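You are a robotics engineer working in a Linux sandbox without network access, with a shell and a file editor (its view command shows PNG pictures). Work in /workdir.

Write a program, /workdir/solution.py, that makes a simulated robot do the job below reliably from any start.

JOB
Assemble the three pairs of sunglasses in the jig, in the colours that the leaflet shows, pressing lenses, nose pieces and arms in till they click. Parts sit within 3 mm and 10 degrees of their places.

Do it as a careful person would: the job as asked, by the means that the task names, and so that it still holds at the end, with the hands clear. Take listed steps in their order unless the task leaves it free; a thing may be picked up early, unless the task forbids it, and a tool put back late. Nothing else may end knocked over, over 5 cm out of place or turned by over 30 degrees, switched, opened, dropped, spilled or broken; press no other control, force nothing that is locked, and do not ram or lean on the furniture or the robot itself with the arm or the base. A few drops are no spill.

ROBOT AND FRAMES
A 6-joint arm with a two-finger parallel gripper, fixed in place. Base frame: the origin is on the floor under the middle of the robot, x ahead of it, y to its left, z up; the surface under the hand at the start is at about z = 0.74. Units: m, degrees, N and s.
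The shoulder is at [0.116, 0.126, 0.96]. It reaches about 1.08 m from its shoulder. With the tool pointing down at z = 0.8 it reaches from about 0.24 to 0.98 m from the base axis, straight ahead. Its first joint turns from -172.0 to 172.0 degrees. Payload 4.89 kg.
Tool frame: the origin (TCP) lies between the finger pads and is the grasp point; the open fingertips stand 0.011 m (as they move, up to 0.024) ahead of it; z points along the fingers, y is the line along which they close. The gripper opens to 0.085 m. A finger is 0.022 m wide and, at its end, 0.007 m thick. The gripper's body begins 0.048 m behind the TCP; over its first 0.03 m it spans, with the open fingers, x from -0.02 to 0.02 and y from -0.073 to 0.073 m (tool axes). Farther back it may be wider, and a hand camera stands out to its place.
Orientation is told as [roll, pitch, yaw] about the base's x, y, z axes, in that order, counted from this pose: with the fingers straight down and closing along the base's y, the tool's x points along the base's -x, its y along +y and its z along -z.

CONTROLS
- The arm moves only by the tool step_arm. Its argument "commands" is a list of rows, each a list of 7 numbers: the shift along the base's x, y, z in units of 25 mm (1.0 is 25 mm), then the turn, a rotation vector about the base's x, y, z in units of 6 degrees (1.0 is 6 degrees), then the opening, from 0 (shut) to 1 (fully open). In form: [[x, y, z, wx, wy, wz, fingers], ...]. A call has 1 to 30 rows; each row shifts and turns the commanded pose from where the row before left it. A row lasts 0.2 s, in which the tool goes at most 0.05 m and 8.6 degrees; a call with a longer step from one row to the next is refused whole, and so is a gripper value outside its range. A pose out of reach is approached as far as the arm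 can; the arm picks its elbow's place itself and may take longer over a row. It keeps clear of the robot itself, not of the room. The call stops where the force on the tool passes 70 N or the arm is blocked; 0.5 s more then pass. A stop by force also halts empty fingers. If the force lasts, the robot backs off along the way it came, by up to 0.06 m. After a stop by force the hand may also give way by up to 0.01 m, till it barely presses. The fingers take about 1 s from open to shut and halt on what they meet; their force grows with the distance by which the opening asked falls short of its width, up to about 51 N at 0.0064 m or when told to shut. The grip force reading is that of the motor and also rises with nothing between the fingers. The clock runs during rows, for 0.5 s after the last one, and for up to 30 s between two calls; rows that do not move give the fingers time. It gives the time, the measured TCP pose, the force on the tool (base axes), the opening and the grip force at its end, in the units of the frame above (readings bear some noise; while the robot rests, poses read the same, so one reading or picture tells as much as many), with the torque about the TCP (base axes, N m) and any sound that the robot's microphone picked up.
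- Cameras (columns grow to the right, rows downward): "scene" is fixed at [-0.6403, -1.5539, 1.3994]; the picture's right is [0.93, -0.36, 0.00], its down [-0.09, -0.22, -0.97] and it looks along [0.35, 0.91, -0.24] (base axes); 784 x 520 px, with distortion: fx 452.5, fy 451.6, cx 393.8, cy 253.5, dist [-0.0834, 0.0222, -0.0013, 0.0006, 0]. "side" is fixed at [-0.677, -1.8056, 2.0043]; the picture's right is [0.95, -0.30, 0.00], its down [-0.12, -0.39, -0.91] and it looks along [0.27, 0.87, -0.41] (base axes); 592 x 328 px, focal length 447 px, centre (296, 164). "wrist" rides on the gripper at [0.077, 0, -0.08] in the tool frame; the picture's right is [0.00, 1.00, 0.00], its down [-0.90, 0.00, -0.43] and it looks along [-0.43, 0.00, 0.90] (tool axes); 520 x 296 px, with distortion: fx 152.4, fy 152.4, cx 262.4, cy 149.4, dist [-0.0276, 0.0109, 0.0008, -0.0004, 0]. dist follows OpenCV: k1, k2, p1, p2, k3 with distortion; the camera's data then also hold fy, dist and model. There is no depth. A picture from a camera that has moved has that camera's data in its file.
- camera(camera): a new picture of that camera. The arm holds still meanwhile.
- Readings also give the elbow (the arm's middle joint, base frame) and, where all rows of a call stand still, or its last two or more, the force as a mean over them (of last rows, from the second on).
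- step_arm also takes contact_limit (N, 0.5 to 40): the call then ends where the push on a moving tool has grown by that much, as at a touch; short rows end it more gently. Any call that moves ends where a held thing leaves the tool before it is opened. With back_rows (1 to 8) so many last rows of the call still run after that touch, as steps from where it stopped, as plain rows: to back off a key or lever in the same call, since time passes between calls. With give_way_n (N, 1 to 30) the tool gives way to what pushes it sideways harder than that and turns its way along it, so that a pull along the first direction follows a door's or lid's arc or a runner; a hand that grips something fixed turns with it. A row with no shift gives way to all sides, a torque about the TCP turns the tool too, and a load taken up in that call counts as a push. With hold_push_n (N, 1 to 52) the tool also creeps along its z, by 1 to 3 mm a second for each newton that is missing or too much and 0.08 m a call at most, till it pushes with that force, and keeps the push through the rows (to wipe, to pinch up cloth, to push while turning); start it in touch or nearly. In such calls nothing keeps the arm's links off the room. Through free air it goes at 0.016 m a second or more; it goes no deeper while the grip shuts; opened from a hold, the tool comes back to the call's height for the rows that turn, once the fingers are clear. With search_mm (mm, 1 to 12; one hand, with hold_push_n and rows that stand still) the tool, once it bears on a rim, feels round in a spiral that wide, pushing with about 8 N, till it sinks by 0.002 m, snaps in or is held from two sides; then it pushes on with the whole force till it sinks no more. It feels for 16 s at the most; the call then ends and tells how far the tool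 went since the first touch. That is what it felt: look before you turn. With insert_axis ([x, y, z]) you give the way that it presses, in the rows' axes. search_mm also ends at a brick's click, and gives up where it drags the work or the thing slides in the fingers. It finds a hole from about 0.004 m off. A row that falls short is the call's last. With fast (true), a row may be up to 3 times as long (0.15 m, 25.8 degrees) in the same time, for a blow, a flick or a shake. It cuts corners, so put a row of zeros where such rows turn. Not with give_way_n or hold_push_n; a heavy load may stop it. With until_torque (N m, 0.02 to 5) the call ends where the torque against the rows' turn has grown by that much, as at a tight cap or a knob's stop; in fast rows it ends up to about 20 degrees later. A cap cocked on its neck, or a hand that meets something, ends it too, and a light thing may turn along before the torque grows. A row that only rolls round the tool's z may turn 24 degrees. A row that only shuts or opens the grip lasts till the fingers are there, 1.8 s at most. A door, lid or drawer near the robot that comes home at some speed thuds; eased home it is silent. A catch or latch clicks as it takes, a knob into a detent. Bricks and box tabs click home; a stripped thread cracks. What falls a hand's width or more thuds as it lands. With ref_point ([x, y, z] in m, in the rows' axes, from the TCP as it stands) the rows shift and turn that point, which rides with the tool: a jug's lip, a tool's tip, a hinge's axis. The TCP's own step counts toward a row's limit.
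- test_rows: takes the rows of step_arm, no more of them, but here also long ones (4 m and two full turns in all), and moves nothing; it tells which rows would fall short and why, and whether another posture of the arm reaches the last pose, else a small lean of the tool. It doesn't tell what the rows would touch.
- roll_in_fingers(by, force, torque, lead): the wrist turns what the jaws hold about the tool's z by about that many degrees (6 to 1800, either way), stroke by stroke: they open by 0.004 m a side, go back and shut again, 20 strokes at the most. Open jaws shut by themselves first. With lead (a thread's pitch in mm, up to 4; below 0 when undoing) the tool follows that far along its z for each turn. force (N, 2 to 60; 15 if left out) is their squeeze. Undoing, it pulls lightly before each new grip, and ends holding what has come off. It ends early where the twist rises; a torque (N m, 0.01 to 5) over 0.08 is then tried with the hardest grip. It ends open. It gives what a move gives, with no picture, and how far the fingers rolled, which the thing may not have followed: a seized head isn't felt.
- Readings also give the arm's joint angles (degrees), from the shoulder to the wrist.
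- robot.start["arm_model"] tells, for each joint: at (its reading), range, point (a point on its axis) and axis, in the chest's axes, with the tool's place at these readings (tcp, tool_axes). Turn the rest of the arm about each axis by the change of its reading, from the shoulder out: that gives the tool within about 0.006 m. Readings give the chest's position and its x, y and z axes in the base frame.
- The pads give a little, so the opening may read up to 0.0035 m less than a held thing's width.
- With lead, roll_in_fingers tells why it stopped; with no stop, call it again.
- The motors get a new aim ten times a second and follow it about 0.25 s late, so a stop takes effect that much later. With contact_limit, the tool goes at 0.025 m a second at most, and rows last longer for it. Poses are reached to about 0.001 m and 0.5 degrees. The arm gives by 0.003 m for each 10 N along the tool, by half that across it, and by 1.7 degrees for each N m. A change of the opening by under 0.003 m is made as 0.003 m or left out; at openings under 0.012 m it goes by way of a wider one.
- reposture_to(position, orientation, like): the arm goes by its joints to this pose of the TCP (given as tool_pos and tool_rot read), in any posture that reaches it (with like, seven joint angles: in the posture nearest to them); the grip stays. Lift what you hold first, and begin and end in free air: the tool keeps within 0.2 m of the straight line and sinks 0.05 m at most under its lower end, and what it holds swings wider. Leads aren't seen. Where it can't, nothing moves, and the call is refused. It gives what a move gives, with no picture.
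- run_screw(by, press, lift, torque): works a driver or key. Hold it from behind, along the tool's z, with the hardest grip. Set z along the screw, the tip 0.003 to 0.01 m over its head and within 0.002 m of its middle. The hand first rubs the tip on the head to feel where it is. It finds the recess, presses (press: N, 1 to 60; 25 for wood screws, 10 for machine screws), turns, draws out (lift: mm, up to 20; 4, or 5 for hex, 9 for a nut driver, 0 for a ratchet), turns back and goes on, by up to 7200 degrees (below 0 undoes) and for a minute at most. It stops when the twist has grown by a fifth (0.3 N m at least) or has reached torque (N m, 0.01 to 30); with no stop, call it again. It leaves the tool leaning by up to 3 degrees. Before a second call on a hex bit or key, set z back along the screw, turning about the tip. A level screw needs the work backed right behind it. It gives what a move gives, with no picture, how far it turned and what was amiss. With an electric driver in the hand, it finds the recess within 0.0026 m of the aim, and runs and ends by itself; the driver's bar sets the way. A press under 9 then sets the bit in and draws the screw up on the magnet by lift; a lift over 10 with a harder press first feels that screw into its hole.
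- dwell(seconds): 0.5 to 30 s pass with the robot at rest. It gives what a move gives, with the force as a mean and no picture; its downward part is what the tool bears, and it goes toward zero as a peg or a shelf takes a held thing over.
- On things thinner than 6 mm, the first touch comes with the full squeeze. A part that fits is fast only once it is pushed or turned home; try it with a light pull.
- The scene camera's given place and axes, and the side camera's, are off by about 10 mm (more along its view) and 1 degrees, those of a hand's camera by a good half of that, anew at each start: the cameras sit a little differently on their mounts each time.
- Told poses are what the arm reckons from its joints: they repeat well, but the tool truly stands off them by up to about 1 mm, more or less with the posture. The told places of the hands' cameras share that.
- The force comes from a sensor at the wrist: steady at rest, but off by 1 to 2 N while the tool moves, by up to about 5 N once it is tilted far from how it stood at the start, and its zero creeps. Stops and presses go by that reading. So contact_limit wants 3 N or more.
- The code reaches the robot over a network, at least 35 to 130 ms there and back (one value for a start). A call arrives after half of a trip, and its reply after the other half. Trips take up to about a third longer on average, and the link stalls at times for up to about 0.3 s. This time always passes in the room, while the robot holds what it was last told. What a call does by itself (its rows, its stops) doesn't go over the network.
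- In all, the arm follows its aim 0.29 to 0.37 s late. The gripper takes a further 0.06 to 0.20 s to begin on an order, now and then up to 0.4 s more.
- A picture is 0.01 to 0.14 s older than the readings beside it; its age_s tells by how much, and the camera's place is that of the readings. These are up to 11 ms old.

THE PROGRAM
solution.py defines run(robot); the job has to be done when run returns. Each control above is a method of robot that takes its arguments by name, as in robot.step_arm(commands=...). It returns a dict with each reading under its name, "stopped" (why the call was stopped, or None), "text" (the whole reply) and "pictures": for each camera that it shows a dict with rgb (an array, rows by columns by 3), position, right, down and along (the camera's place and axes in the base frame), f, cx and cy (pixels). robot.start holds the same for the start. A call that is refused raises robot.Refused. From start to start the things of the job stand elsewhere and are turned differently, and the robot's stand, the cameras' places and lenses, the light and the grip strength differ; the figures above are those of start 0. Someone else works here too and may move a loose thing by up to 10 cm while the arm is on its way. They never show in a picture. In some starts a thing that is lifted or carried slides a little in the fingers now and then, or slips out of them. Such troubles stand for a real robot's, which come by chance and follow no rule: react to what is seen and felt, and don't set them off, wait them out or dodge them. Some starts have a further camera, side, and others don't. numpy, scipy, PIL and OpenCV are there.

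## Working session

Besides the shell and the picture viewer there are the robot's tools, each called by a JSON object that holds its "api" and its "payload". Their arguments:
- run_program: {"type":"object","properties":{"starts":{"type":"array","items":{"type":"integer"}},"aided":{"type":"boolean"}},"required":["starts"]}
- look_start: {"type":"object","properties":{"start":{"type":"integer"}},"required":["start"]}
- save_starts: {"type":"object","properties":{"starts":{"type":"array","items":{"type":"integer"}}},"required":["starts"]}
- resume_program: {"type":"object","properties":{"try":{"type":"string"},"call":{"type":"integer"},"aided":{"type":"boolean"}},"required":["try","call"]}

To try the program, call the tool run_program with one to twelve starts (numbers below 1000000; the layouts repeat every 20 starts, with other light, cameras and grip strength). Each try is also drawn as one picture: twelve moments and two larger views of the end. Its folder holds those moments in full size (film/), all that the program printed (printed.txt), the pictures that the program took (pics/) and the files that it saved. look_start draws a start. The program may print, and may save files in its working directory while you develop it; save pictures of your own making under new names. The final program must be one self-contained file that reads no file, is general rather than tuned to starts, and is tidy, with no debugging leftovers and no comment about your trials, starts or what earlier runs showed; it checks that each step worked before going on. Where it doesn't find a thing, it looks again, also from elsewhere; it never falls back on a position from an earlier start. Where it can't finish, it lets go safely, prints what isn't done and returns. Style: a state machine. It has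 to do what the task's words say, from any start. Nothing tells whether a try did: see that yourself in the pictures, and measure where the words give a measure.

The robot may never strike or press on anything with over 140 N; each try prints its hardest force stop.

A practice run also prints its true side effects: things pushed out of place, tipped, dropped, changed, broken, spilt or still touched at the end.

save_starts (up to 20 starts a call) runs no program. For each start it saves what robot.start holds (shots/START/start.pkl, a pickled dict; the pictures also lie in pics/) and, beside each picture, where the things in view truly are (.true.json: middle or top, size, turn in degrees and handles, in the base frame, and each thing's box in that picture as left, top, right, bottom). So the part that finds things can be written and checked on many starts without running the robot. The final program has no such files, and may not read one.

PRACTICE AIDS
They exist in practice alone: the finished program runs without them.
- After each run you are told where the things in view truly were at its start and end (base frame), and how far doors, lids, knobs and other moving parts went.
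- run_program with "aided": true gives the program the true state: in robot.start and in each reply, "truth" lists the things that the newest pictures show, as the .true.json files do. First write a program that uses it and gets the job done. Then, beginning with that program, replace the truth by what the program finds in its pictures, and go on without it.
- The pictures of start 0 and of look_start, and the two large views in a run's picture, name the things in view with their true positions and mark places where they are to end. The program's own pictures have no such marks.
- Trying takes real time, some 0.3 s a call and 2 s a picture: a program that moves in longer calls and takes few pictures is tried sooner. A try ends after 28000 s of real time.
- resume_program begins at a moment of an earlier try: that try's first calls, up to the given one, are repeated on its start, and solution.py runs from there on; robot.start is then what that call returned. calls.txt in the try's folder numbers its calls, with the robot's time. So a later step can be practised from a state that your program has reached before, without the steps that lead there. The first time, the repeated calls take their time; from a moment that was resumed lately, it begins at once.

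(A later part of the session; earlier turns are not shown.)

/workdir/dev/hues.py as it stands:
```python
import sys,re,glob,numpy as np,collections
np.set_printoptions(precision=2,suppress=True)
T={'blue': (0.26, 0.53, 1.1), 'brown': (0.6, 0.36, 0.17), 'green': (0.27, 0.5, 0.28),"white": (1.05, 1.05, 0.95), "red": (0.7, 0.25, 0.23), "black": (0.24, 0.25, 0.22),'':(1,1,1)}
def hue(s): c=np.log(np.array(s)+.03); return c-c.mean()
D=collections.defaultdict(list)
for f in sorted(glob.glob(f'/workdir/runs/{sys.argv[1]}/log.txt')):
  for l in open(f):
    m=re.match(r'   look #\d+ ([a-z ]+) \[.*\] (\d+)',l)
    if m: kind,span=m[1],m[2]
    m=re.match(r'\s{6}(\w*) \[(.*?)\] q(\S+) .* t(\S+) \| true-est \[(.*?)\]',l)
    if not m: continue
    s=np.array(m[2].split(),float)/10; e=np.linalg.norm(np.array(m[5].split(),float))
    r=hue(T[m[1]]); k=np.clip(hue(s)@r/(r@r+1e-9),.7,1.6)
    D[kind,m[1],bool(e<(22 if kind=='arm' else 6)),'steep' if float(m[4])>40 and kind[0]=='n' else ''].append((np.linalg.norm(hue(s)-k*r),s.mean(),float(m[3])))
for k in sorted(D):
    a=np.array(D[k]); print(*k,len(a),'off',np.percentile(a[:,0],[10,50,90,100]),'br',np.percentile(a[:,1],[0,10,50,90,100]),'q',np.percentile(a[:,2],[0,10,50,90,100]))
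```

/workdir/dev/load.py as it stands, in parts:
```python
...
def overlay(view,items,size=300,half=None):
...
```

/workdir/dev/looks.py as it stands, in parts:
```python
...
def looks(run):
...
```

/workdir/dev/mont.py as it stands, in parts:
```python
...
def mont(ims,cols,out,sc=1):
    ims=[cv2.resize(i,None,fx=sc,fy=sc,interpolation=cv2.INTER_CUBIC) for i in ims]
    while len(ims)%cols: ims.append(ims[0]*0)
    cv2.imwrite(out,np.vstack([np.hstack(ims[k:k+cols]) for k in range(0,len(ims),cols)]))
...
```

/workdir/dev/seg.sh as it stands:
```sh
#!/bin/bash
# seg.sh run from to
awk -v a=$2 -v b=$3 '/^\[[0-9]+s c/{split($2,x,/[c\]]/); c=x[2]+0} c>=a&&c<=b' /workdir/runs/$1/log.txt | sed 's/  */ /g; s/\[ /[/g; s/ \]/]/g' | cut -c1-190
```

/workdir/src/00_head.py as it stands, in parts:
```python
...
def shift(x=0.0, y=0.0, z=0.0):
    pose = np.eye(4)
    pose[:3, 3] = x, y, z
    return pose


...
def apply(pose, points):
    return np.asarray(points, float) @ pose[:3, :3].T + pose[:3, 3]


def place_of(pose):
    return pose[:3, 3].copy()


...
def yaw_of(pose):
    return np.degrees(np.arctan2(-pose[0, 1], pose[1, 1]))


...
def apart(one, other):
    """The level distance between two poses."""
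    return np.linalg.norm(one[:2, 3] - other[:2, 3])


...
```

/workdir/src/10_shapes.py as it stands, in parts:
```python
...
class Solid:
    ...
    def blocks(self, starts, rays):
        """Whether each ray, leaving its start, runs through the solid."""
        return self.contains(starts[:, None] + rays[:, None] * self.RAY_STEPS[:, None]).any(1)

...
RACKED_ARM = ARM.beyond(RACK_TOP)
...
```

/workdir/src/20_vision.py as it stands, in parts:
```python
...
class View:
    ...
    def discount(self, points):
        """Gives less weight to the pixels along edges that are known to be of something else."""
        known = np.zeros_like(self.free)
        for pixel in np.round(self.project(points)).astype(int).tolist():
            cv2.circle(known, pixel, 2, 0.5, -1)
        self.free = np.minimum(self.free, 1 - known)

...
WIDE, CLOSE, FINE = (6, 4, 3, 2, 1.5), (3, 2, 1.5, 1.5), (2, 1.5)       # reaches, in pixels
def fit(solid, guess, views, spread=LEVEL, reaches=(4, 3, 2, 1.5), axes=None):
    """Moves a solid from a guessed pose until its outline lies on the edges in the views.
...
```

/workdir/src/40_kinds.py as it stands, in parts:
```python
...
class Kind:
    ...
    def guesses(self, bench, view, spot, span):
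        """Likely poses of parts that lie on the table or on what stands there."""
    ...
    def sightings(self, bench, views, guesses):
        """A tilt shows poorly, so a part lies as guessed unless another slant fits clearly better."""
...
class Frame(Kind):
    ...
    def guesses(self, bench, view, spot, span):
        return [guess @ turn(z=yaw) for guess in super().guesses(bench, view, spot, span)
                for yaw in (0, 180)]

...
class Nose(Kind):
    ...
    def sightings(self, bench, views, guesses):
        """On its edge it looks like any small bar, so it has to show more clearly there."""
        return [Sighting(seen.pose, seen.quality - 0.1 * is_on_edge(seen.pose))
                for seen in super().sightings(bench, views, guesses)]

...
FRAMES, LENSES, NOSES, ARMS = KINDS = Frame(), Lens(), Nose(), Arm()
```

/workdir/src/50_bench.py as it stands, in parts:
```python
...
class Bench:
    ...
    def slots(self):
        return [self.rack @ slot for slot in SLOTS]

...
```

View /workdir/v/a.png

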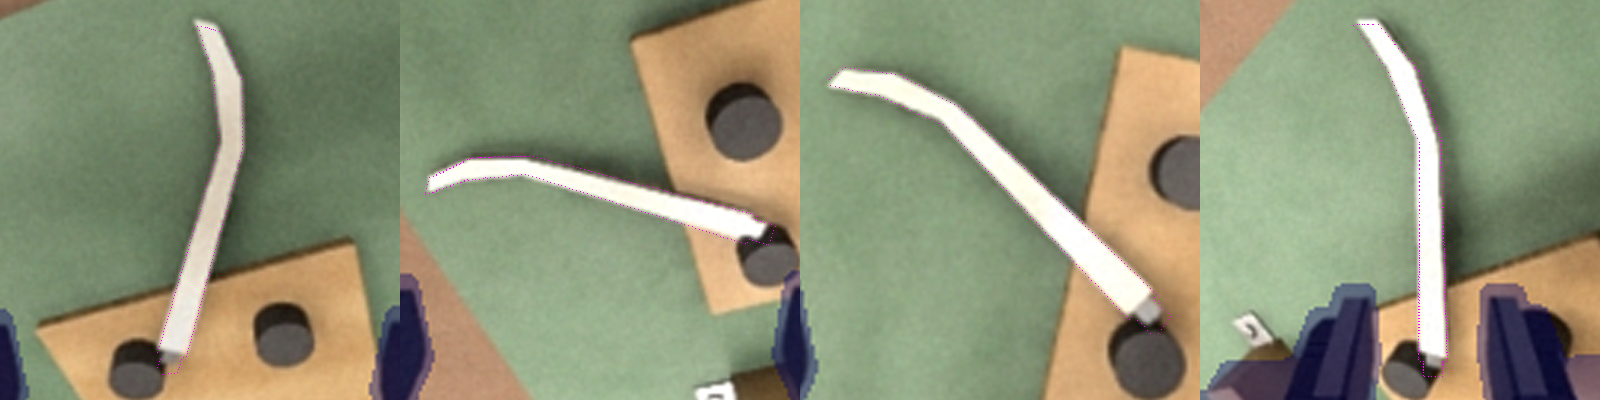

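```bash
cd /workdir; dev/seg.sh 030_start13 639 1235 | grep -vE "^\[.*(choose|plan|recover|check)|look #[0-9]+ nose piece \[[^]]*\] (24|130)$|push|fit align" | cut -c1-150 | awk '!/^ look/' | head -120
```

```text
[948s c639] locate nose piece of pair 1
 [3.2 3. 2.9] q0.73 [571.7 351.5 740.] y-101.4 t0.0 | true-est [-0.8 0.1 0.5] y-101.0 t0
 grip [-0. -4. 27.] y90.0 t0.0 12.4 23.4 2.8 True False take [567.7 352.3 767.] y-11.4 t0.0
[960s c648] pick nose piece of pair 1
 fit pick nose #145 q0.69 [571.8 351.4 740.] y-101.8 t0.0 d[0.1 -0.1 0.] r[-0. 0. -0.4] | true-est [-0.9 0.2 0.5] y-101.0 t0
 feel False [567.5 352.8 766.8] y-11.5 t0.3 [0.2 -0.6 0.2] miss [-13.4 473. -12.4]
 grip 0.0 -> 12.5 40.0N [567.5 352.7 766.8] y-12.0 t0.3 [-0.5 -0.1 0.2]
[972s c655] gauge nose piece of pair 1
 fit sight_held nose #146 q0.05 [570.4 352.5 768.] y-101.8 t0.0 d[-1.7 0.4 -0.] r[-0. -0. 0.] | true-est [-3.5 1.1 65.5] y-102.0 t2
 SETBACK it is not to be seen in the fingers
[975s c658] search nose piece of pair 1
 [6.2 6.1 6.] q0.70 [526. 355.8 740.2] y159.2 t0.1 | true-est [-0.5 0.6 0.3] y161.0 t0
 [6.8 7.1 6.9] q0.72 [526.2 356. 740.1] y161.7 t0.1 | true-est [-0.4 0.3 0.4] y161.0 t0
 [10.7 11.3 11.1] q0.74 [765.6 -155.1 757.6] y-179.1 t70.2 | true-est [-19.2 29.4 0.2] y-92.0 t0
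 [4.8 5. 4.8] q0.68 [526.4 356. 740.] y163.6 t0.1 | true-est [-0.4 0.3 0.5] y161.0 t0
 [4.2 4.1 3.8] q0.70 [526.1 356. 740.] y160.5 t0.2 | true-est [-0.4 0.4 0.6] y161.0 t0
 cpu 35
[1194s c794] locate nose piece of pair 1
 [4.2 4.1 3.8] q0.74 [526. 356. 739.9] y161.0 t0.0 | true-est [-0.3 0.4 0.6] y161.0 t0
 grip [-0. -4. 27.] y90.0 t0.0 12.4 23.4 2.8 True False take [527.3 359.8 766.9] y-109.0 t0.0
[1208s c803] pick nose piece of pair 1
 fit pick nose #196 q0.69 [526. 356.1 739.9] y160.8 t0.0 d[0.1 0.1 0.] r[0. -0. -0.3] | true-est [-0.3 0.3 0.6] y161.0 t0
 feel False [527.3 360.1 767.4] y-109.0 t0.1 [-0.2 -0.3 0.6] miss [-53.7 480.3 -11.8]
 grip 0.0 -> 12.5 39.5N [526.4 360.3 767.2] y-109.0 t0.1 [-0.3 0.4 1.]
[1222s c810] gauge nose piece of pair 1
 fit sight_held nose #197 q0.53 [526.3 356.1 768.4] y160.4 t0.2 d[0.7 -0.3 -0.] r[0. -0. -0.4] | true-est [-0.6 0.3 0.1] y160.0 t0
[1222s c811] align nose piece of pair 1
 SETBACK it slipped out of the fingers
[1232s c816] search nose piece of pair 1
 [9.5 10.2 9.7] q0.76 [765.3 -155.7 757.6] y179.3 t70.2 | true-est [-19.1 29.8 0.2] y-92.0 t0 
 [9.8 10.3 10.2] q0.71 [765.6 -86.4 757.6] y-177.2 t70.2 | true-est [-19. -39.2 0.1] y-92.0 t0
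 [8.3 8.5 8.6] q0.62 [573. -122.2 755.2] y-83.7 t0.1 | true-est [-0.1 1. 0.3] y-87.0 t0
 [8.2 8. 8.] q0.63 [762.6 -99.6 770.] y176.8 t60.6 | true-est [-17.1 -26.6 -7.8] y-92.0 t0
 cpu 81
[1694s c1094] search nose piece of pair 1
 [9. 8.3 6.9] q0.54 [589.5 -81.6 758.8] y0.2 t84.7 | true-est [-28. -33.5 0.2] y-87.0 t0
 [10.5 10.8 10.9] q0.73 [572.8 -122.1 755.3] y-86.8 t0.0 | true-est [0.1 0.5 0.2] y-87.0 t0
 [5.1 5.1 5.1] q0.66 [572.9 -122.2 755.3] y-87.3 t0.0 | true-est [0.1 0.5 0.2] y-87.0 t0
[1733s c1121] locate nose piece of pair 1
 [6.2 6.2 6.1] q0.66 [573.1 -122. 755.1] y-86.9 t0.1 | true-est [-0.1 0.4 0.4] y-87.0 t0
 grip [-0. -4. 27.] y90.0 t0.0 12.4 23.4 2.8 True False take [569.1 -122.2 782.] y3.1 t0.1
[1746s c1130] pick nose piece of pair 1
 fit pick nose #302 q0.65 [572.7 -121.9 755.1] y-87.0 t0.1 d[-0.4 0.2 0.] r[0. 0. -0.1] | true-est [0.3 0.2 0.4] y-87.0 t0
 feel False [569.3 -122.3 781.9] y3.0 t0.3 [0. -0.5 0.7] miss [-11.7 -2.1 2.7]
 grip 0.0 -> 12.5 39.7N [569.3 -122.3 781.9] y3.0 t0.3 [0.1 -0.9 1.1]
[1761s c1137] gauge nose piece of pair 1
 fit sight_held nose #303 q0.59 [572.8 -121.7 783.3] y-87.7 t0.1 d[0.4 0.5 -0.] r[-0. 0. -0.7] | true-est [0.2 -0. 0.2] y-87.0 t0
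[1761s c1138] align nose piece of pair 1
[1763s c1141] set_in nose piece of pair 1
 feel True [577.7 -121. 786.4] y0.7 t0.3 [0.6 0.7 0.7] miss [0.6 -0.5 4.3]
 feel True [577.6 -120.9 786.2] y0.7 t0.3 [-0.4 0.7 0.8] miss [0.5 -0.4 4.1]
 feel True [577.4 -120.7 785.9] y0.7 t0.3 [0.4 0.9 -0.1] miss [0.3 -0.2 3.8]
 feel True [576.5 -120.8 782.8] y0.7 t0.3 [-0.5 0.7 1.5] miss [-0.6 -0.3 0.7]
 !! heard: snap [576.5 -120.5 781.6] y0.7 t0.2 [-1.9 2.4 13.4] 12.5
[1800s c1175] locate red arm of pair 2
 red [6.1 3.3 2.4] q0.73 [549.1 -500.6 745.1] y-170.1 t89.6 | true-est [0.6 0.4 0.9] y0.0 t2
 grip [2. 119. 0.] y116.6 t90.0 4.0 17 0.0 True False take [549.8 -506.8 864.] y88.6 t2.1
[1808s c1180] pick red arm of pair 2
 fit pick arm #307 q0.55 [549.3 -500.9 745.1] y-1.6 t2.1 d[0.2 -0.4 0.] r[-0. -0. -0.2] | true-est [0.5 0.8 0.9] y0.0 t2
 feel False [549.8 -509.1 863.3] y88.6 t2.1 [-0.6 0.3 1.3] miss [-113.4 -455.3 84.3]
 grip 0.0 -> 4.0 36.1N [549.9 -509.1 863.3] y88.6 t2.1 [-0.4 0.2 1.3]
[1828s c1188] gauge red arm of pair 2
 feel True [582.1 -247.9 857.8] y0.6 t0.1 [-0.5 0.2 1.2] miss [-77.4 -194.7 -15.7]
 fit sight_held arm #308 q0.90 [585.8 -248.3 760.] y-89.6 t0.2 d[0. -0.5 0.] r[-0.3 -0. 0.] | true-est [0.4 0.1 -0.3] y-89.0 t0
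 fit sight_held arm #308 q0.96 [587.1 -248.3 760.1] y-89.6 t0.7 d[1.3 0. 0.1] r[0. -0.8 0.] | true-est [0. 0.1 -0.3] y-89.0 t0
[1838s c1193] align red arm of pair 2
[1841s c1196] set_in red arm of pair 2
 feel True [657.6 -53.2 880.7] y0.5 t0.9 [-0.1 0.1 1.5] miss [-0.3 -0.4 7.9]
 feel True [657.4 -53.3 880.7] y0.5 t0.8 [0.2 0.1 0.4] miss [-0.3 -0.5 7.9]
 feel True [658.7 -53.2 879.8] y0.5 t0.9 [-0.2 -0.3 1.3] miss [0.8 -0.4 7.]
 !! heard: snap [658.6 -53.1 872.7] y0.5 t0.8 [-1.7 1.3 12.1] 4.0
[1877s c1230] locate black arm of pair 3
 SETBACK it is no longer where it was
```

```bash
cd /workdir; sed -i "s/D\[kind,m\[1\],bool/D[kind,span,bool/; s/'steep' if float(m\[4\])>40 and kind\[0\]=='n' else ''/'steep' if float(m[4])>40 and kind[0] in 'na' else ''/" dev/hues.py; sed -i "s/print(\*k,len(a),'off'.*'q',/print(*k,len(a),'q',/" dev/hues.py; python dev/hues.py '0[23][09]*'; dev/seg.sh 030_start13 1230 1260 | grep -vE "^\[.*(choose|plan|recover|check)" | cut -c1-150 | head -20;  dev/seg.sh 030_start13 1455 1850 | grep -vE "^\[.*(choose|plan|recover|check|pick)|push|fit align|^ grip 0.0 -> 0.0" | cut -c1-150 | awk '!/^ look/' | head -100
```

```text
arm 130 False  51 q [0.48 0.51 0.58 0.73 0.9 ]
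arm 130 False steep 20 q [0.48 0.52 0.6  0.8  0.92]
arm 130 True  2 q [0.67 0.68 0.7  0.72 0.73]
arm 130 True steep 85 q [0.63 0.71 0.83 0.91 0.97]
arm 24 False  13 q [0.75 0.75 0.81 0.84 0.85]
arm 24 False steep 1 q [0.63 0.63 0.63 0.63 0.63]
arm 24 True  13 q [0.72 0.77 0.8  0.89 0.89]
arm 24 True steep 73 q [0.69 0.7  0.82 0.92 0.96]
frame 130 False  1 q [0.65 0.65 0.65 0.65 0.65]
frame 130 True  39 q [0.68 0.82 0.9  0.97 0.99]
frame 24 True  74 q [0.78 0.8  0.85 0.89 0.92]
lens 130 False  44 q [0.52 0.53 0.57 0.68 0.74]
lens 130 True  85 q [0.55 0.78 0.88 0.95 0.98]
lens 24 True  111 q [0.56 0.67 0.86 0.93 0.97]
nose piece 130 False  10 q [0.6  0.6  0.62 0.64 0.66]
nose piece 130 False steep 65 q [0.54 0.61 0.65 0.86 0.96]
nose piece 130 True  44 q [0.62 0.68 0.84 0.92 0.96]
nose piece 24 True  76 q [0.66 0.73 0.84 0.88 0.91]
[1877s c1230] locate black arm of pair 3
 look #311 arm [589.5 -511. 813.3] 24
 SETBACK it is no longer where it was
[1887s c1237] search black arm of pair 3
 look #313 arm [589.5 -511. 813.3] 130 
 black [2.5 3.1 2.] q0.89 [590.1 -500.8 745.1] y172.4 t89.7 | true-est [-0.1 0.6 0.9] y0.0 t2
 look #315 arm [590.1 -511.5 813.] 24 
 black [2.5 2.9 2.] q0.76 [590. -501.9 745.1] y167.4 t89.8 | true-est [0.2 0.5 0.7] y0.0 t2
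[1901s c1248] locate black arm of pair 3
 look #317 arm [589.8 -511.4 813.2] 24 
 black [2.4 2.7 1.4] q0.82 [589.9 -500.7 745.1] y172.1 t89.7 | true-est [0.2 0.2 0.9] y0.0 t2
 grip [2. 119. 0.] y116.6 t90.0 4.0 17 0.0 True False take [589.5 -506.3 864.] y90.9 t1.8
[1907s c1253] pick black arm of pair 3
 fit pick arm #318 q0.61 [590.1 -501.2 745.1] y0.2 t1.8 d[0.2 -0.5 0.] r[0. 0. -0.7] | true-est [0.2 0.7 0.9] y0.0 t2
 feel False [588.9 -508.2 864.] y90.5 t1.6 [-0.6 0.4 0.6] miss [-159. -454.2 85.]
 grip 0.0 -> 4.0 35.7N [588.9 -508.1 863.9] y90.5 t1.6 [-0.4 0.6 0.4]
[1926s c1260] gauge black arm of pair 3
 feel True [581.8 -248.5 857.8] y0.2 t0.1 [0. 0.3 1.3] miss [-162.9 -195.1 -16.2]
 fit sight_held arm #319 q0.93 [585.2 -249.1 760.1] y-90.1 t0.4 d[0. -0.4 0.] r[-0.3 -0. 0.] | true-est [0.3 -0.3 -0.4] y-90.0 t1
 fit sight_held arm #319 q0.98 [586.4 -249.1 760.2] y-90.1 t0.8 d[1.2 0. 0.1] r[0. -0.7 0.] | true-est [-0.1 -0.3 -0.3] y-90.0 t1
[2193s c1455] locate white arm of pair 1
 SETBACK it is no longer where it was
[2202s c1462] search white arm of pair 1
 white [10. 9.6 8.2] q0.82 [749.9 -501.4 745.1] y174.2 t89.8 | true-est [0.2 0.6 0.8] y0.0 t2
 white [9.8 9.4 7.7] q0.69 [749.6 -501.4 745.1] y177.3 t90.0 | true-est [0.5 -0. 0.7] y0.0 t2
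[2217s c1473] locate white arm of pair 1
 white [9.5 9.2 7.7] q0.85 [750.2 -502.6 745.1] y169.1 t89.8 | true-est [0.1 1. 0.7] y0.0 t2
 grip [2. 119. 0.] y116.6 t90.0 4.0 17 0.0 True False take [749.8 -506.4 864.1] y89.8 t0.9
 fit pick arm #344 q0.74 [750.5 -502.6 745.1] y-0.8 t0.9 d[0.4 -0. 0.] r[-0. 0. -0.6] | true-est [-0.2 1. 0.7] y0.0 t2
 feel False [748.8 -507.6 864.2] y89.5 t0.6 [0.4 0.9 0.8] miss [170.1 -319.1 85.2]
 grip 0.0 -> 4.0 36.0N [748.8 -507.6 864.3] y89.5 t0.6 [0.3 0.8 0.9]
[2241s c1485] gauge white arm of pair 1
 !! stopped in row 14: the held thing left the tool; the commanded pose is now the measured on [582.8 -248.8 913.8] y0.4 t0.4 [0.1 0.1 0.5] 0.0
 SETBACK a move was stopped: stopped in row 14: the held thing left the tool; the commanded pose is now the measured one
[2248s c1488] search white arm of pair 1
 white [14.5 15. 14.6] q0.90 [616.8 -281.7 745.7] y70.1 t6.1 | true-est [105.2 78.4 78.6] y-90.0 t0
 white [13.7 13.7 13.1] q0.82 [617.2 -281.6 745.7] y69.9 t6.1 | true-est [104.8 78. 78.6] y-90.0 t0
 cpu 12
[2272s c1503] locate white arm of pair 1
 white [13.7 13.7 13.1] q0.84 [617.4 -281.7 745.7] y70.0 t6.1 | true-est [104.6 78.2 78.6] y-90.0 t0
 grip [0. 62. -23.1] y90.0 t0.0 9.193442622950819 23.19344262295082 0.0 False True take [559.3 -258.1 766.7] y-20.2 t6.1
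 fit pick arm #353 q0.92 [617.1 -281.4 745.7] y-20.1 t88.1 d[-0.3 0.3 0.] r[0. -0. 0.1] | true-est [104.9 78. 78.6] y-90.0 t0
 feel True [558.4 -258.7 766.1] y-20.0 t6.0 [0. 0.9 2.3] miss [-20.6 -73. -12.8]
 SETBACK the fingers missed it
[2310s c1520] locate white arm of pair 1
 white [13.7 13.7 13.1] q0.82 [617.2 -282.5 745.7] y72.3 t6.1 | true-est [105.4 81.6 78.6] y-90.0 t0
 grip [0. 62. -23.1] y90.0 t0.0 9.193442622950819 23.19344262295082 0.0 False True take [558.1 -261.1 766.7] y-17.9 t6.1
 fit pick arm #357 q0.90 [617. -282.2 745.7] y-17.8 t88.1 d[-0.2 0.3 0.] r[0. -0. 0.1] | true-est [105.7 81.5 78.6] y-90.0 t0
 feel True [557.3 -261.8 765.7] y-17.8 t6.0 [-0.1 0.6 1.5] miss [-21.6 -76.1 -13.2]
 SETBACK the fingers missed it
[2343s c1537] locate white arm of pair 1
 white [13.7 13.7 13.1] q0.82 [616.9 -282.1 745.7] y75.1 t6.1 | true-est [106.2 84.6 78.6] y-90.0 t0
 grip [0. 76. -23.1] y90.0 t0.0 8.459016393442623 22.459016393442624 2.0 False True take [543.4 -260.2 766.2] y-15.0 t6.1
 fit pick arm #361 q0.91 [616.9 -282. 745.7] y-14.9 t88.2 d[0. 0.1 0.] r[-0. 0. 0.1] | true-est [106.2 84.7 78.6] y-90.0 t0
 feel True [542.9 -261.7 766.] y-15.0 t6.0 [0.3 1. 1.6] miss [-35.8 -76. -12.9]
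 !! stopped in row 1: the held thing left the tool; the commanded pose is now the measured one [543. -261.4 768.2] y-15.0 t6.0 [0.5 0.9 2.] 0.0
 SETBACK the fingers missed it
[2376s c1554] locate white arm of pair 1
 white [13. 13. 12.3] q0.81 [617.2 -281.3 745.7] y78.0 t6.1 | true-est [106.3 87.2 78.6] y-90.0 t0
 grip [0. 76. -23.1] y90.0 t0.0 8.459016393442623 22.459016393442624 2.0 False True take [542.7 -263. 766.2] y-12.2 t6.1
 fit pick arm #365 q0.90 [617.4 -281.4 745.7] y-12.3 t88.2 d[0.2 -0.1 0.] r[0. -0. -0.1] | true-est [106.1 87.2 78.6] y-90.0 t0
 feel True [541.9 -263.7 769.5] y-12.1 t6.0 [0.3 1.8 1.4] miss [-36.6 -77.9 -9.4]
 SETBACK the fingers met something on the way in
[2406s c1570] locate white arm of pair 1
 white [13. 13. 12.3] q0.81 [617.3 -281.7 745.7] y77.7 t6.1 | true-est [106.2 87.4 78.6] y-90.0 t0
 grip [0. 62. -23.1] y90.0 t0.0 9.193442622950819 15.193442622950819 4.0 False True take [556.5 -266.1 766.7] y-12.5 t6.1
 fit pick arm #369 q0.90 [617.1 -281.3 745.7] y-12.3 t88.2 d[-0.2 0.4 0.] r[-0. 0. 0.2] | true-est [106.4 87.2 78.6] y-90.0 t0
 feel True [555.2 -266.7 769.5] y-12.3 t6.3 [1.2 0.7 1.4] miss [-23.3 -81.1 -9.4]
 SETBACK the fingers met something on the way in
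[2436s c1586] locate white arm of pair 1
 white [13. 13. 12.3] q0.83 [617.3 -281.6 745.7] y77.8 t6.1 | true-est [106.2 87.3 78.6] y-90.0 t0
 grip [0. 62. -23.1] y90.0 t0.0 9.193442622950819 15.193442622950819 4.0 False True take [556.5 -266. 766.7] y-12.4 t6.1
 fit pick arm #373 q0.89 [617.1 -281.4 745.7] y-12.2 t88.2 d[-0.1 0.2 0.] r[0. -0. 0.2] | true-est [106.4 87.3 78.6] y-90.0 t0
 feel True [555.2 -266.4 765.7] y-12.0 t6.2 [0.1 1.4 1.5] miss [-23.3 -80.7 -13.2]
 SETBACK the fingers missed it
[2468s c1603] locate white arm of pair 1
 white [13. 13. 12.3] q0.76 [617.5 -281. 742.1] y80.7 t0.0 | true-est [106.2 90.2 80.9] y-90.0 t0
 grip [0. 90. -23.1] y90.0 t0.0 7.724590163934426 13.724590163934426 8.0 False True take [528.7 -266.4 765.2] y-9.3 t0.0
 fit pick arm #377 q0.88 [617.9 -280.9 742.1] y-9.4 t90.0 d[0.4 0.1 0.] r[0. -0. -0.] | true-est [105.8 90.1 80.9] y-90.0 t0
 feel True [528.3 -266.4 764.3] y-9.4 t0.3 [0.2 0.7 2.2] miss [-50.4 -78. -14.7]
 grip 0.0 -> 8.0 39.6N [528.3 -266.2 764.3] y-9.2 t0.3 [-0.2 1.4 1.7]
[2499s c1619] gauge white arm of pair 1
[2499s c1619] set_aside white arm of pair 1
 feel True [582.9 -324. 786.5] y-0.2 t0.4 [-0.7 0.7 0.7] miss [95.1 -136.3 9.5]
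[2509s c1624] locate white arm of pair 1
 white [13. 13. 12.3] q0.79 [673. -324.8 765.3] y89.4 t9.8 | true-est [50.4 144.3 57.6] y-90.0 t0
 grip [0. 83.1 -12.1] y-90.0 t45.0 9 22 0.0 False False take [590.2 -325.9 779.] y179.1 t44.6
 fit pick arm #381 q0.90 [672.4 -324.6 765.3] y-0.4 t88.7 d[-0.6 0.2 0.] r[0. -0. 0.4] | true-est [51. 144.6 57.6] y-90.0 t0
 feel False [590.3 -325.4 778.9] y179.4 t44.6 [0.8 -1.4 0.] miss [28.1 -134.5 6.8]
 grip 0.0 -> 8.8 39.1N [589.9 -325.5 779.7] y179.9 t44.7 [1. -1.3 2.3]
[2543s c1640] gauge white arm of pair 1
[2543s c1640] set_aside white arm of pair 1
 fit sight_held arm #382 q0.79 [750.4 -502. 786.8] y-179.9 t0.2 d[-0. 0.3 0.] r[0.3 0. 0.] | true-est [1.5 -0.2 -0.1] y-177.0 t1
 fit sight_held arm #382 q0.79 [749.6 -502. 786.9] y-180.0 t0.8 d[-0.9 -0. 0.] r[-0. 0.7 -0.] | true-est [1.5 -0.2 -0.2] y-177.0 t1
 feel True [737.3 -500.6 853.6] y0.3 t44.8 [1.5 -1.1 0.3] miss [170.9 -312.2 15.7]
 !! stopped in row 5: it sank and bears again, or is held from two sides; the commanded pose i [736.3 -500.4 828.7] y-0.1 t45.4 [1.6 -1.7 1.6] 8.8
[2564s c1651] locate white arm of pair 1
 SETBACK it is no longer where it was
[2574s c1659] search white arm of pair 1
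 white [9.8 9.4 8.1] q0.82 [749.1 -502.3 745.1] y-2.7 t89.9 | true-est [-10.5 303.2 10.1] y-90.0 t0
 white [9.6 9.3 7.5] q0.69 [749.1 -502.2 745.1] y2.3 t89.8 | true-est [-0.1 1.4 1.1] y-180.0 t3
[2588s c1670] locate white arm of pair 1
 SETBACK it is no longer where it was
[2596s c1677] search white arm of pair 1
 white [9.9 9.4 8.2] q0.79 [749.1 -502.2 745.1] y-1.8 t90.0 | true-est [-10.5 303.2 10.1] y-90.0 t0
 white [11.9 11.3 10.] q0.83 [750.9 -502.6 745.1] y17.1 t89.0 | true-est [-1.1 1.6 1.1] y-180.0 t3
 white [12.2 11.6 10.3] q0.92 [751. -502.5 745.1] y11.2 t89.3 | true-est [-1.4 1.4 1.1] y-180.0 t3
 white [11.4 11.1 9.8] q0.78 [750.1 -502.6 745.1] y4.9 t89.7 | true-est [-0.9 1.5 1.1] y-180.0 t3
 white [12.1 11.6 10.4] q0.92 [751. -502.6 745.1] y22.4 t88.8 | true-est [-10.7 303.8 10.1] y-90.0 t0
 black [2.4 2.5 2.1] q0.69 [850.6 -144.4 742.3] y112.8 t11.4 | true-est [-53.1 -8.9 67.2] y-90.0 t0
 white [10.3 9.9 8.6] q0.80 [751. -502.5 745.1] y18.3 t88.9 | true-est [-10.9 303.5 10.1] y-90.0 t0
 white [11.3 10.9 9.9] q0.88 [750. -502.3 745.1] y-9.6 t89.5 | true-est [-1.8 0.8 1.2] y-180.0 t3
 white [9.3 9.2 7.4] q0.69 [749.8 -502.2 745.1] y10.8 t89.4 | true-est [-0.4 1.5 1.1] y-180.0 t3
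 cpu 82
[2874s c1841] locate white arm of pair 1
 SETBACK it is no longer where it was
```

```bash
cd /workdir; cat > dev/t.py <<'P'
from looks import *
ims=[]
for b,kind,spot,span,V in looks('030_start13'):
    if kind is ARMS and span==24 and spot[2]>790:
        for view,(solid,pose) in itertools.product(V,b.blocks()): view.discount(apply(pose,solid.points))
        S=sorted(kind.sightings(b,V,kind.guesses(b,V[-1],spot,span)),key=lambda s:-s.quality)
        s=[s for s in S if apart(s.pose,shift(*spot))<20]
        if not s: continue
        s=s[0]
        print([v.n for v in V],round(s.quality,2),[round(fit(RACKED_ARM,s.pose,[v],(0.01,0,0,0,0,0),(1.5,)).quality,2) for v in V],[round(fit(RACKED_ARM,s.pose,[v],(3,3,3,2,2,2),CLOSE).quality,2) for v in V],round(fit(RACKED_ARM,s.pose,V,(3,3,3,2,2,2),CLOSE).quality,2),[round(yaw_of(v.tool)) for v in V],place_of(s.pose))
        if s.quality<0.68 and len(ims)<6: ims+=[overlay(v,[(RACKED_ARM,s.pose)],size=260) for v in V]
mont(ims,6,'v/a.png',1)
P
python dev/t.py
```

```text
[15, 16] 0.71 [np.float64(0.7), np.float64(0.6)] [np.float64(0.73), np.float64(0.61)] 0.66 [-70, -110] [ 629.94 -500.91  745.11]
[305, 306] 0.72 [np.float64(0.51), np.float64(0.8)] [np.float64(0.66), np.float64(0.87)] 0.67 [-70, -110] [ 549.91 -500.5   745.11]
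[310, 311] 0.64 [np.float64(0.53), np.float64(0.63)] [np.float64(0.66), np.float64(0.78)] 0.6 [-70, -110] [ 589.92 -501.87  745.11]
[314, 315] 0.76 [np.float64(0.75), np.float64(0.65)] [np.float64(0.8), np.float64(0.81)] 0.71 [-70, -110] [ 589.98 -501.87  745.11]
[316, 317] 0.82 [np.float64(0.84), np.float64(0.7)] [np.float64(0.85), np.float64(0.81)] 0.75 [-52, -92] [ 589.93 -500.69  745.11]
[321, 322] 0.68 [np.float64(0.71), np.float64(0.53)] [np.float64(0.75), np.float64(0.54)] 0.64 [-70, -110] [ 629.79 -500.91  745.11]
[326, 327] 0.69 [np.float64(0.56), np.float64(0.71)] [np.float64(0.6), np.float64(0.84)] 0.67 [-70, -110] [ 669.87 -501.    745.11]
[331, 332] 0.71 [np.float64(0.67), np.float64(0.63)] [np.float64(0.74), np.float64(0.77)] 0.67 [-70, -110] [ 709.94 -501.19  745.11]
[336, 337] 0.66 [np.float64(0.69), np.float64(0.51)] [np.float64(0.72), np.float64(0.55)] 0.62 [-70, -110] [ 749.75 -502.62  745.11]
[340, 341] 0.69 [np.float64(0.7), np.float64(0.55)] [np.float64(0.75), np.float64(0.56)] 0.64 [-70, -110] [ 749.79 -501.42  745.11]
[342, 343] 0.85 [np.float64(0.79), np.float64(0.78)] [np.float64(0.82), np.float64(0.73)] 0.79 [-52, -92] [ 750.16 -502.58  745.11]
[383, 384] 0.68 [np.float64(0.58), np.float64(0.65)] [np.float64(0.7), np.float64(0.68)] 0.67 [-52, -92] [ 749.93 -502.33  745.11]
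[387, 388] 0.68 [np.float64(0.71), np.float64(0.54)] [np.float64(0.73), np.float64(0.58)] 0.64 [-70, -110] [ 749.84 -502.49  745.11]
[389, 390] 0.65 [np.float64(0.66), np.float64(0.47)] [np.float64(0.69), np.float64(0.57)] 0.63 [-88, -128] [ 749.79 -502.39  745.11]
[393, 394] 0.62 [np.float64(0.7), np.float64(0.44)] [np.float64(0.72), np.float64(0.56)] 0.61 [-70, -110] [ 749.94 -502.39  745.11]
[397, 398] 0.64 [np.float64(0.68), np.float64(0.49)] [np.float64(0.7), np.float64(0.55)] 0.62 [-70, -110] [ 749.91 -502.43  745.11]
[401, 402] 0.67 [np.float64(0.71), np.float64(0.52)] [np.float64(0.72), np.float64(0.57)] 0.64 [-70, -110] [ 749.89 -502.45  745.11]
[405, 406] 0.64 [np.float64(0.7), np.float64(0.48)] [np.float64(0.71), np.float64(0.56)] 0.62 [-70, -110] [ 749.92 -502.4   745.11]
[408, 409] 0.58 [np.float64(0.66), np.float64(0.38)] [np.float64(0.73), np.float64(0.55)] 0.61 [-70, -110] [ 749.88 -502.36  745.11]
[439, 440] 0.64 [np.float64(0.73), np.float64(0.43)] [np.float64(0.76), np.float64(0.57)] 0.65 [-70, -110] [ 749.85 -502.38  745.11]
[445, 446] 0.69 [np.float64(0.71), np.float64(0.55)] [np.float64(0.72), np.float64(0.59)] 0.64 [-70, -110] [ 749.88 -502.48  745.11]
[447, 448] 0.64 [np.float64(0.73), np.float64(0.43)] [np.float64(0.76), np.float64(0.5)] 0.62 [-70, -110] [ 749.93 -502.48  745.11]
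```

View /workdir/v/a.png

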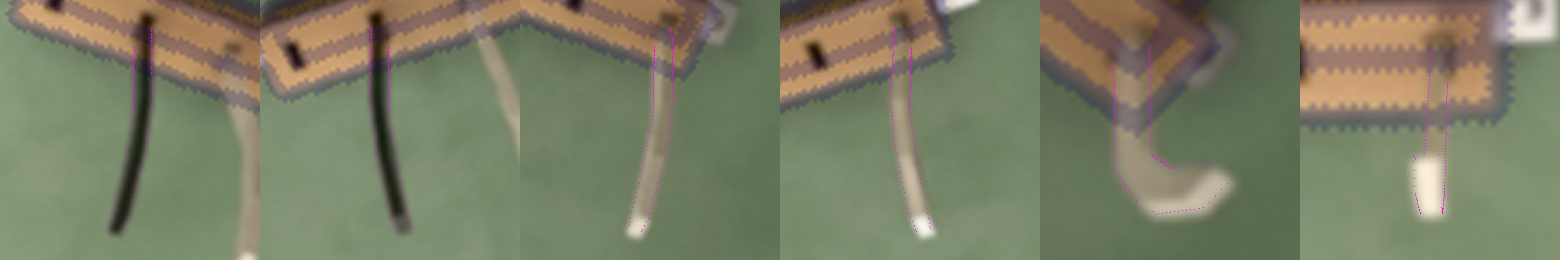

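```bash
cd /workdir; cat > dev/t.py <<'P'
from looks import *
run=sys.argv[1]; Q=[]
for b,kind,spot,span,V in looks(run):
    if kind is ARMS:
        for view,(solid,pose) in itertools.product(V,b.blocks()): view.discount(apply(pose,solid.points))
        G=kind.guesses(b,V[-1],np.r_[spot[:2],900],130)
        if not G: continue
        S=kind.sightings(b,V,G); row=''
        for sl in b.slots()[::2]:
            q=sorted(max([s.quality for s in S if apart(s.pose,sl)<10 and s.pose[1,0]*sg>0],default=0) for sg in (1,-1))
            row+=f' {q[1]*100:3.0f}/{q[0]*100:2.0f}'
        print(run[9:],V[-1].n,len(V),row)
P
(python dev/t.py 030_start13 | awk 'NR%2' > /tmp/a.txt &  python dev/t.py 030_start12 | awk 'NR%2' > /tmp/b.txt; wait); cat /tmp/a.txt /tmp/b.txt
```

```text
13 14 2   89/64  77/56  68/53  78/64  76/56  80/60
13 306 2   72/51  90/70  77/55  89/58   0/ 0   0/ 0
13 313 2   48/47  89/62  81/62  78/67  57/56   0/ 0
13 317 2   23/21  82/70  79/51  85/62  91/58   0/ 0
13 327 2   17/14  21/18  20/19  69/49  88/69  84/61
13 337 2    0/ 0   0/ 0  21/18  19/18  20/20  66/42
13 341 2    0/ 0   0/ 0  17/16  19/18  21/18  69/47
13 384 2    0/ 0   0/ 0  14/13  18/18  18/17  68/43
13 388 2    0/ 0   0/ 0  14/13  19/18  18/16  68/38
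13 392 2    0/ 0   0/ 0  29/26  47/46  21/19  79/54
13 396 2   18/17  32/20  32/21  28/20  25/23  83/57
13 400 2   18/17  26/24  23/19  21/18  19/16  92/56
13 404 2   19/18  21/15  26/19  26/20  28/23  78/43
13 407 1   22/20  32/22  39/36  22/19  23/19  92/62
13 410 1    0/ 0   0/ 0   0/ 0   0/ 0  18/17  45/40
13 417 1   20/19  13/12   6/ 6   0/ 0   0/ 0   0/ 0
13 438 2   16/15  28/22  35/33  18/16  19/16  80/60
13 442 2    0/ 0   0/ 0   0/ 0   0/ 0  17/16  53/50
13 446 2    0/ 0   0/ 0  17/16  18/18  18/17  69/39
12 14 2   94/68  80/56  80/65  87/69  82/59  89/62
12 154 2   96/79  96/67  85/62  96/66   0/ 0   0/ 0
12 164 2   29/27  32/28  79/64  94/75  92/72  94/65
12 210 2   28/25  31/30  33/29  87/62  95/73  87/64
12 215 2   28/27  28/26  40/30  89/67  94/75  89/64
12 222 2    0/ 0  26/25  32/30  32/32  91/64  93/70
12 244 2    0/ 0   0/ 0  29/29  30/28  31/27  85/66
```

```bash
cd /workdir; for f in runs/029*/log.txt runs/030*/log.txt; do echo -n "${f:9:7} "; awk '/^\[/{s=$3" "$4; p=$NF} s=="set_in nose" && /heard: pop/{pop="POP"} s=="set_in nose" && /push \(54/{print p, $0, pop; pop=""}' $f | sed -E 's/push.* y(-?[0-9]+)\.[0-9] t([0-9.]+) peak \[ *(\S+) +(\S+) +(\S+) *\] miss \[ *\S+ +\S+ +(\S+) *\]/y\1 F\5 z\6/; s/  */ /g' | tr '\n' '|'; echo; done; grep -h -A12 "heard: pop" runs/029_start4/log.txt | cut -c1-140 | head -5; grep -h -B1 "heard: snap" runs/030_start8/log.txt | head -0; grep -n -m3 -i "heard" runs/030_start11/calls.txt
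```

```text
start1/ 3 y0 F18. z0. |2 y-0 F22. z-0.3 |
start3/ 
start4/ 3 y0 F23.2 z-1.3 |2 y0 F14.3 z-0.1 |1 y0 F33.4 z-3.6 POP|
start5/ 3 y0 F15.1 z-0.1 |2 y0 F21.4 z-0.4 |1 y-0 F44.1 z-3.8 POP|
start6/ 3 y0 F37.9 z-3.2 |2 y0 F32.7 z-3.2 |1 y0 F20.4 z-0.6 |
start7/ 3 y0 F31.1 z-2.5 |2 y0 F19.6 z-0.5 |1 y0 F18. z0. |
start10 3 y-0 F13.7 z-0.7 |2 y1 F16.6 z-0.6 |1 y0 F21.1 z-0.2 |
start11 3 y-0 F37.8 z-2.3 |2 y-0 F28.3 z-2.2 |1 y179 F38.3 z-3.4 |1 y0 F39.5 z-2. POP|
start12 3 y0 F15. z-0.2 |2 y0 F56.3 z-2.9 |1 y0 F19.2 z0.2 |
start13 3 y-1 F21.3 z-1. |2 y-0 F32.3 z-2.5 |1 y0 F13.4 z-0.6 |
start8/ 3 y0 F19.8 z-0.1 |2 y0 F17.2 z-0.4 |1 y-0 F39.4 z-2.2 POP|
start9/ 3 y0 F17.1 z-0.2 |2 y-1 F27.8 z-0.9 |1 y0 F35. z-3.2 POP|
   !! heard: pop [525.1 -69.8 779.1] y0.8 t0.2 [-0.4 -0.5  0.2] 12.1
   push (54.0, 6) None [525.1 -69.8 779.1] y0.8 t0.2 peak [-0.3 -1.  33.4] miss [ 0.   0.8 -3.6] 
   !! heard: snap [525.2 -69.8 779.1] y0.8 t0.1 [-0.2 -0.6 -0.2] 18.0
[1930s c1372] check nose piece of pair 1
[1930s c1372] choose nose piece of pair 1
```

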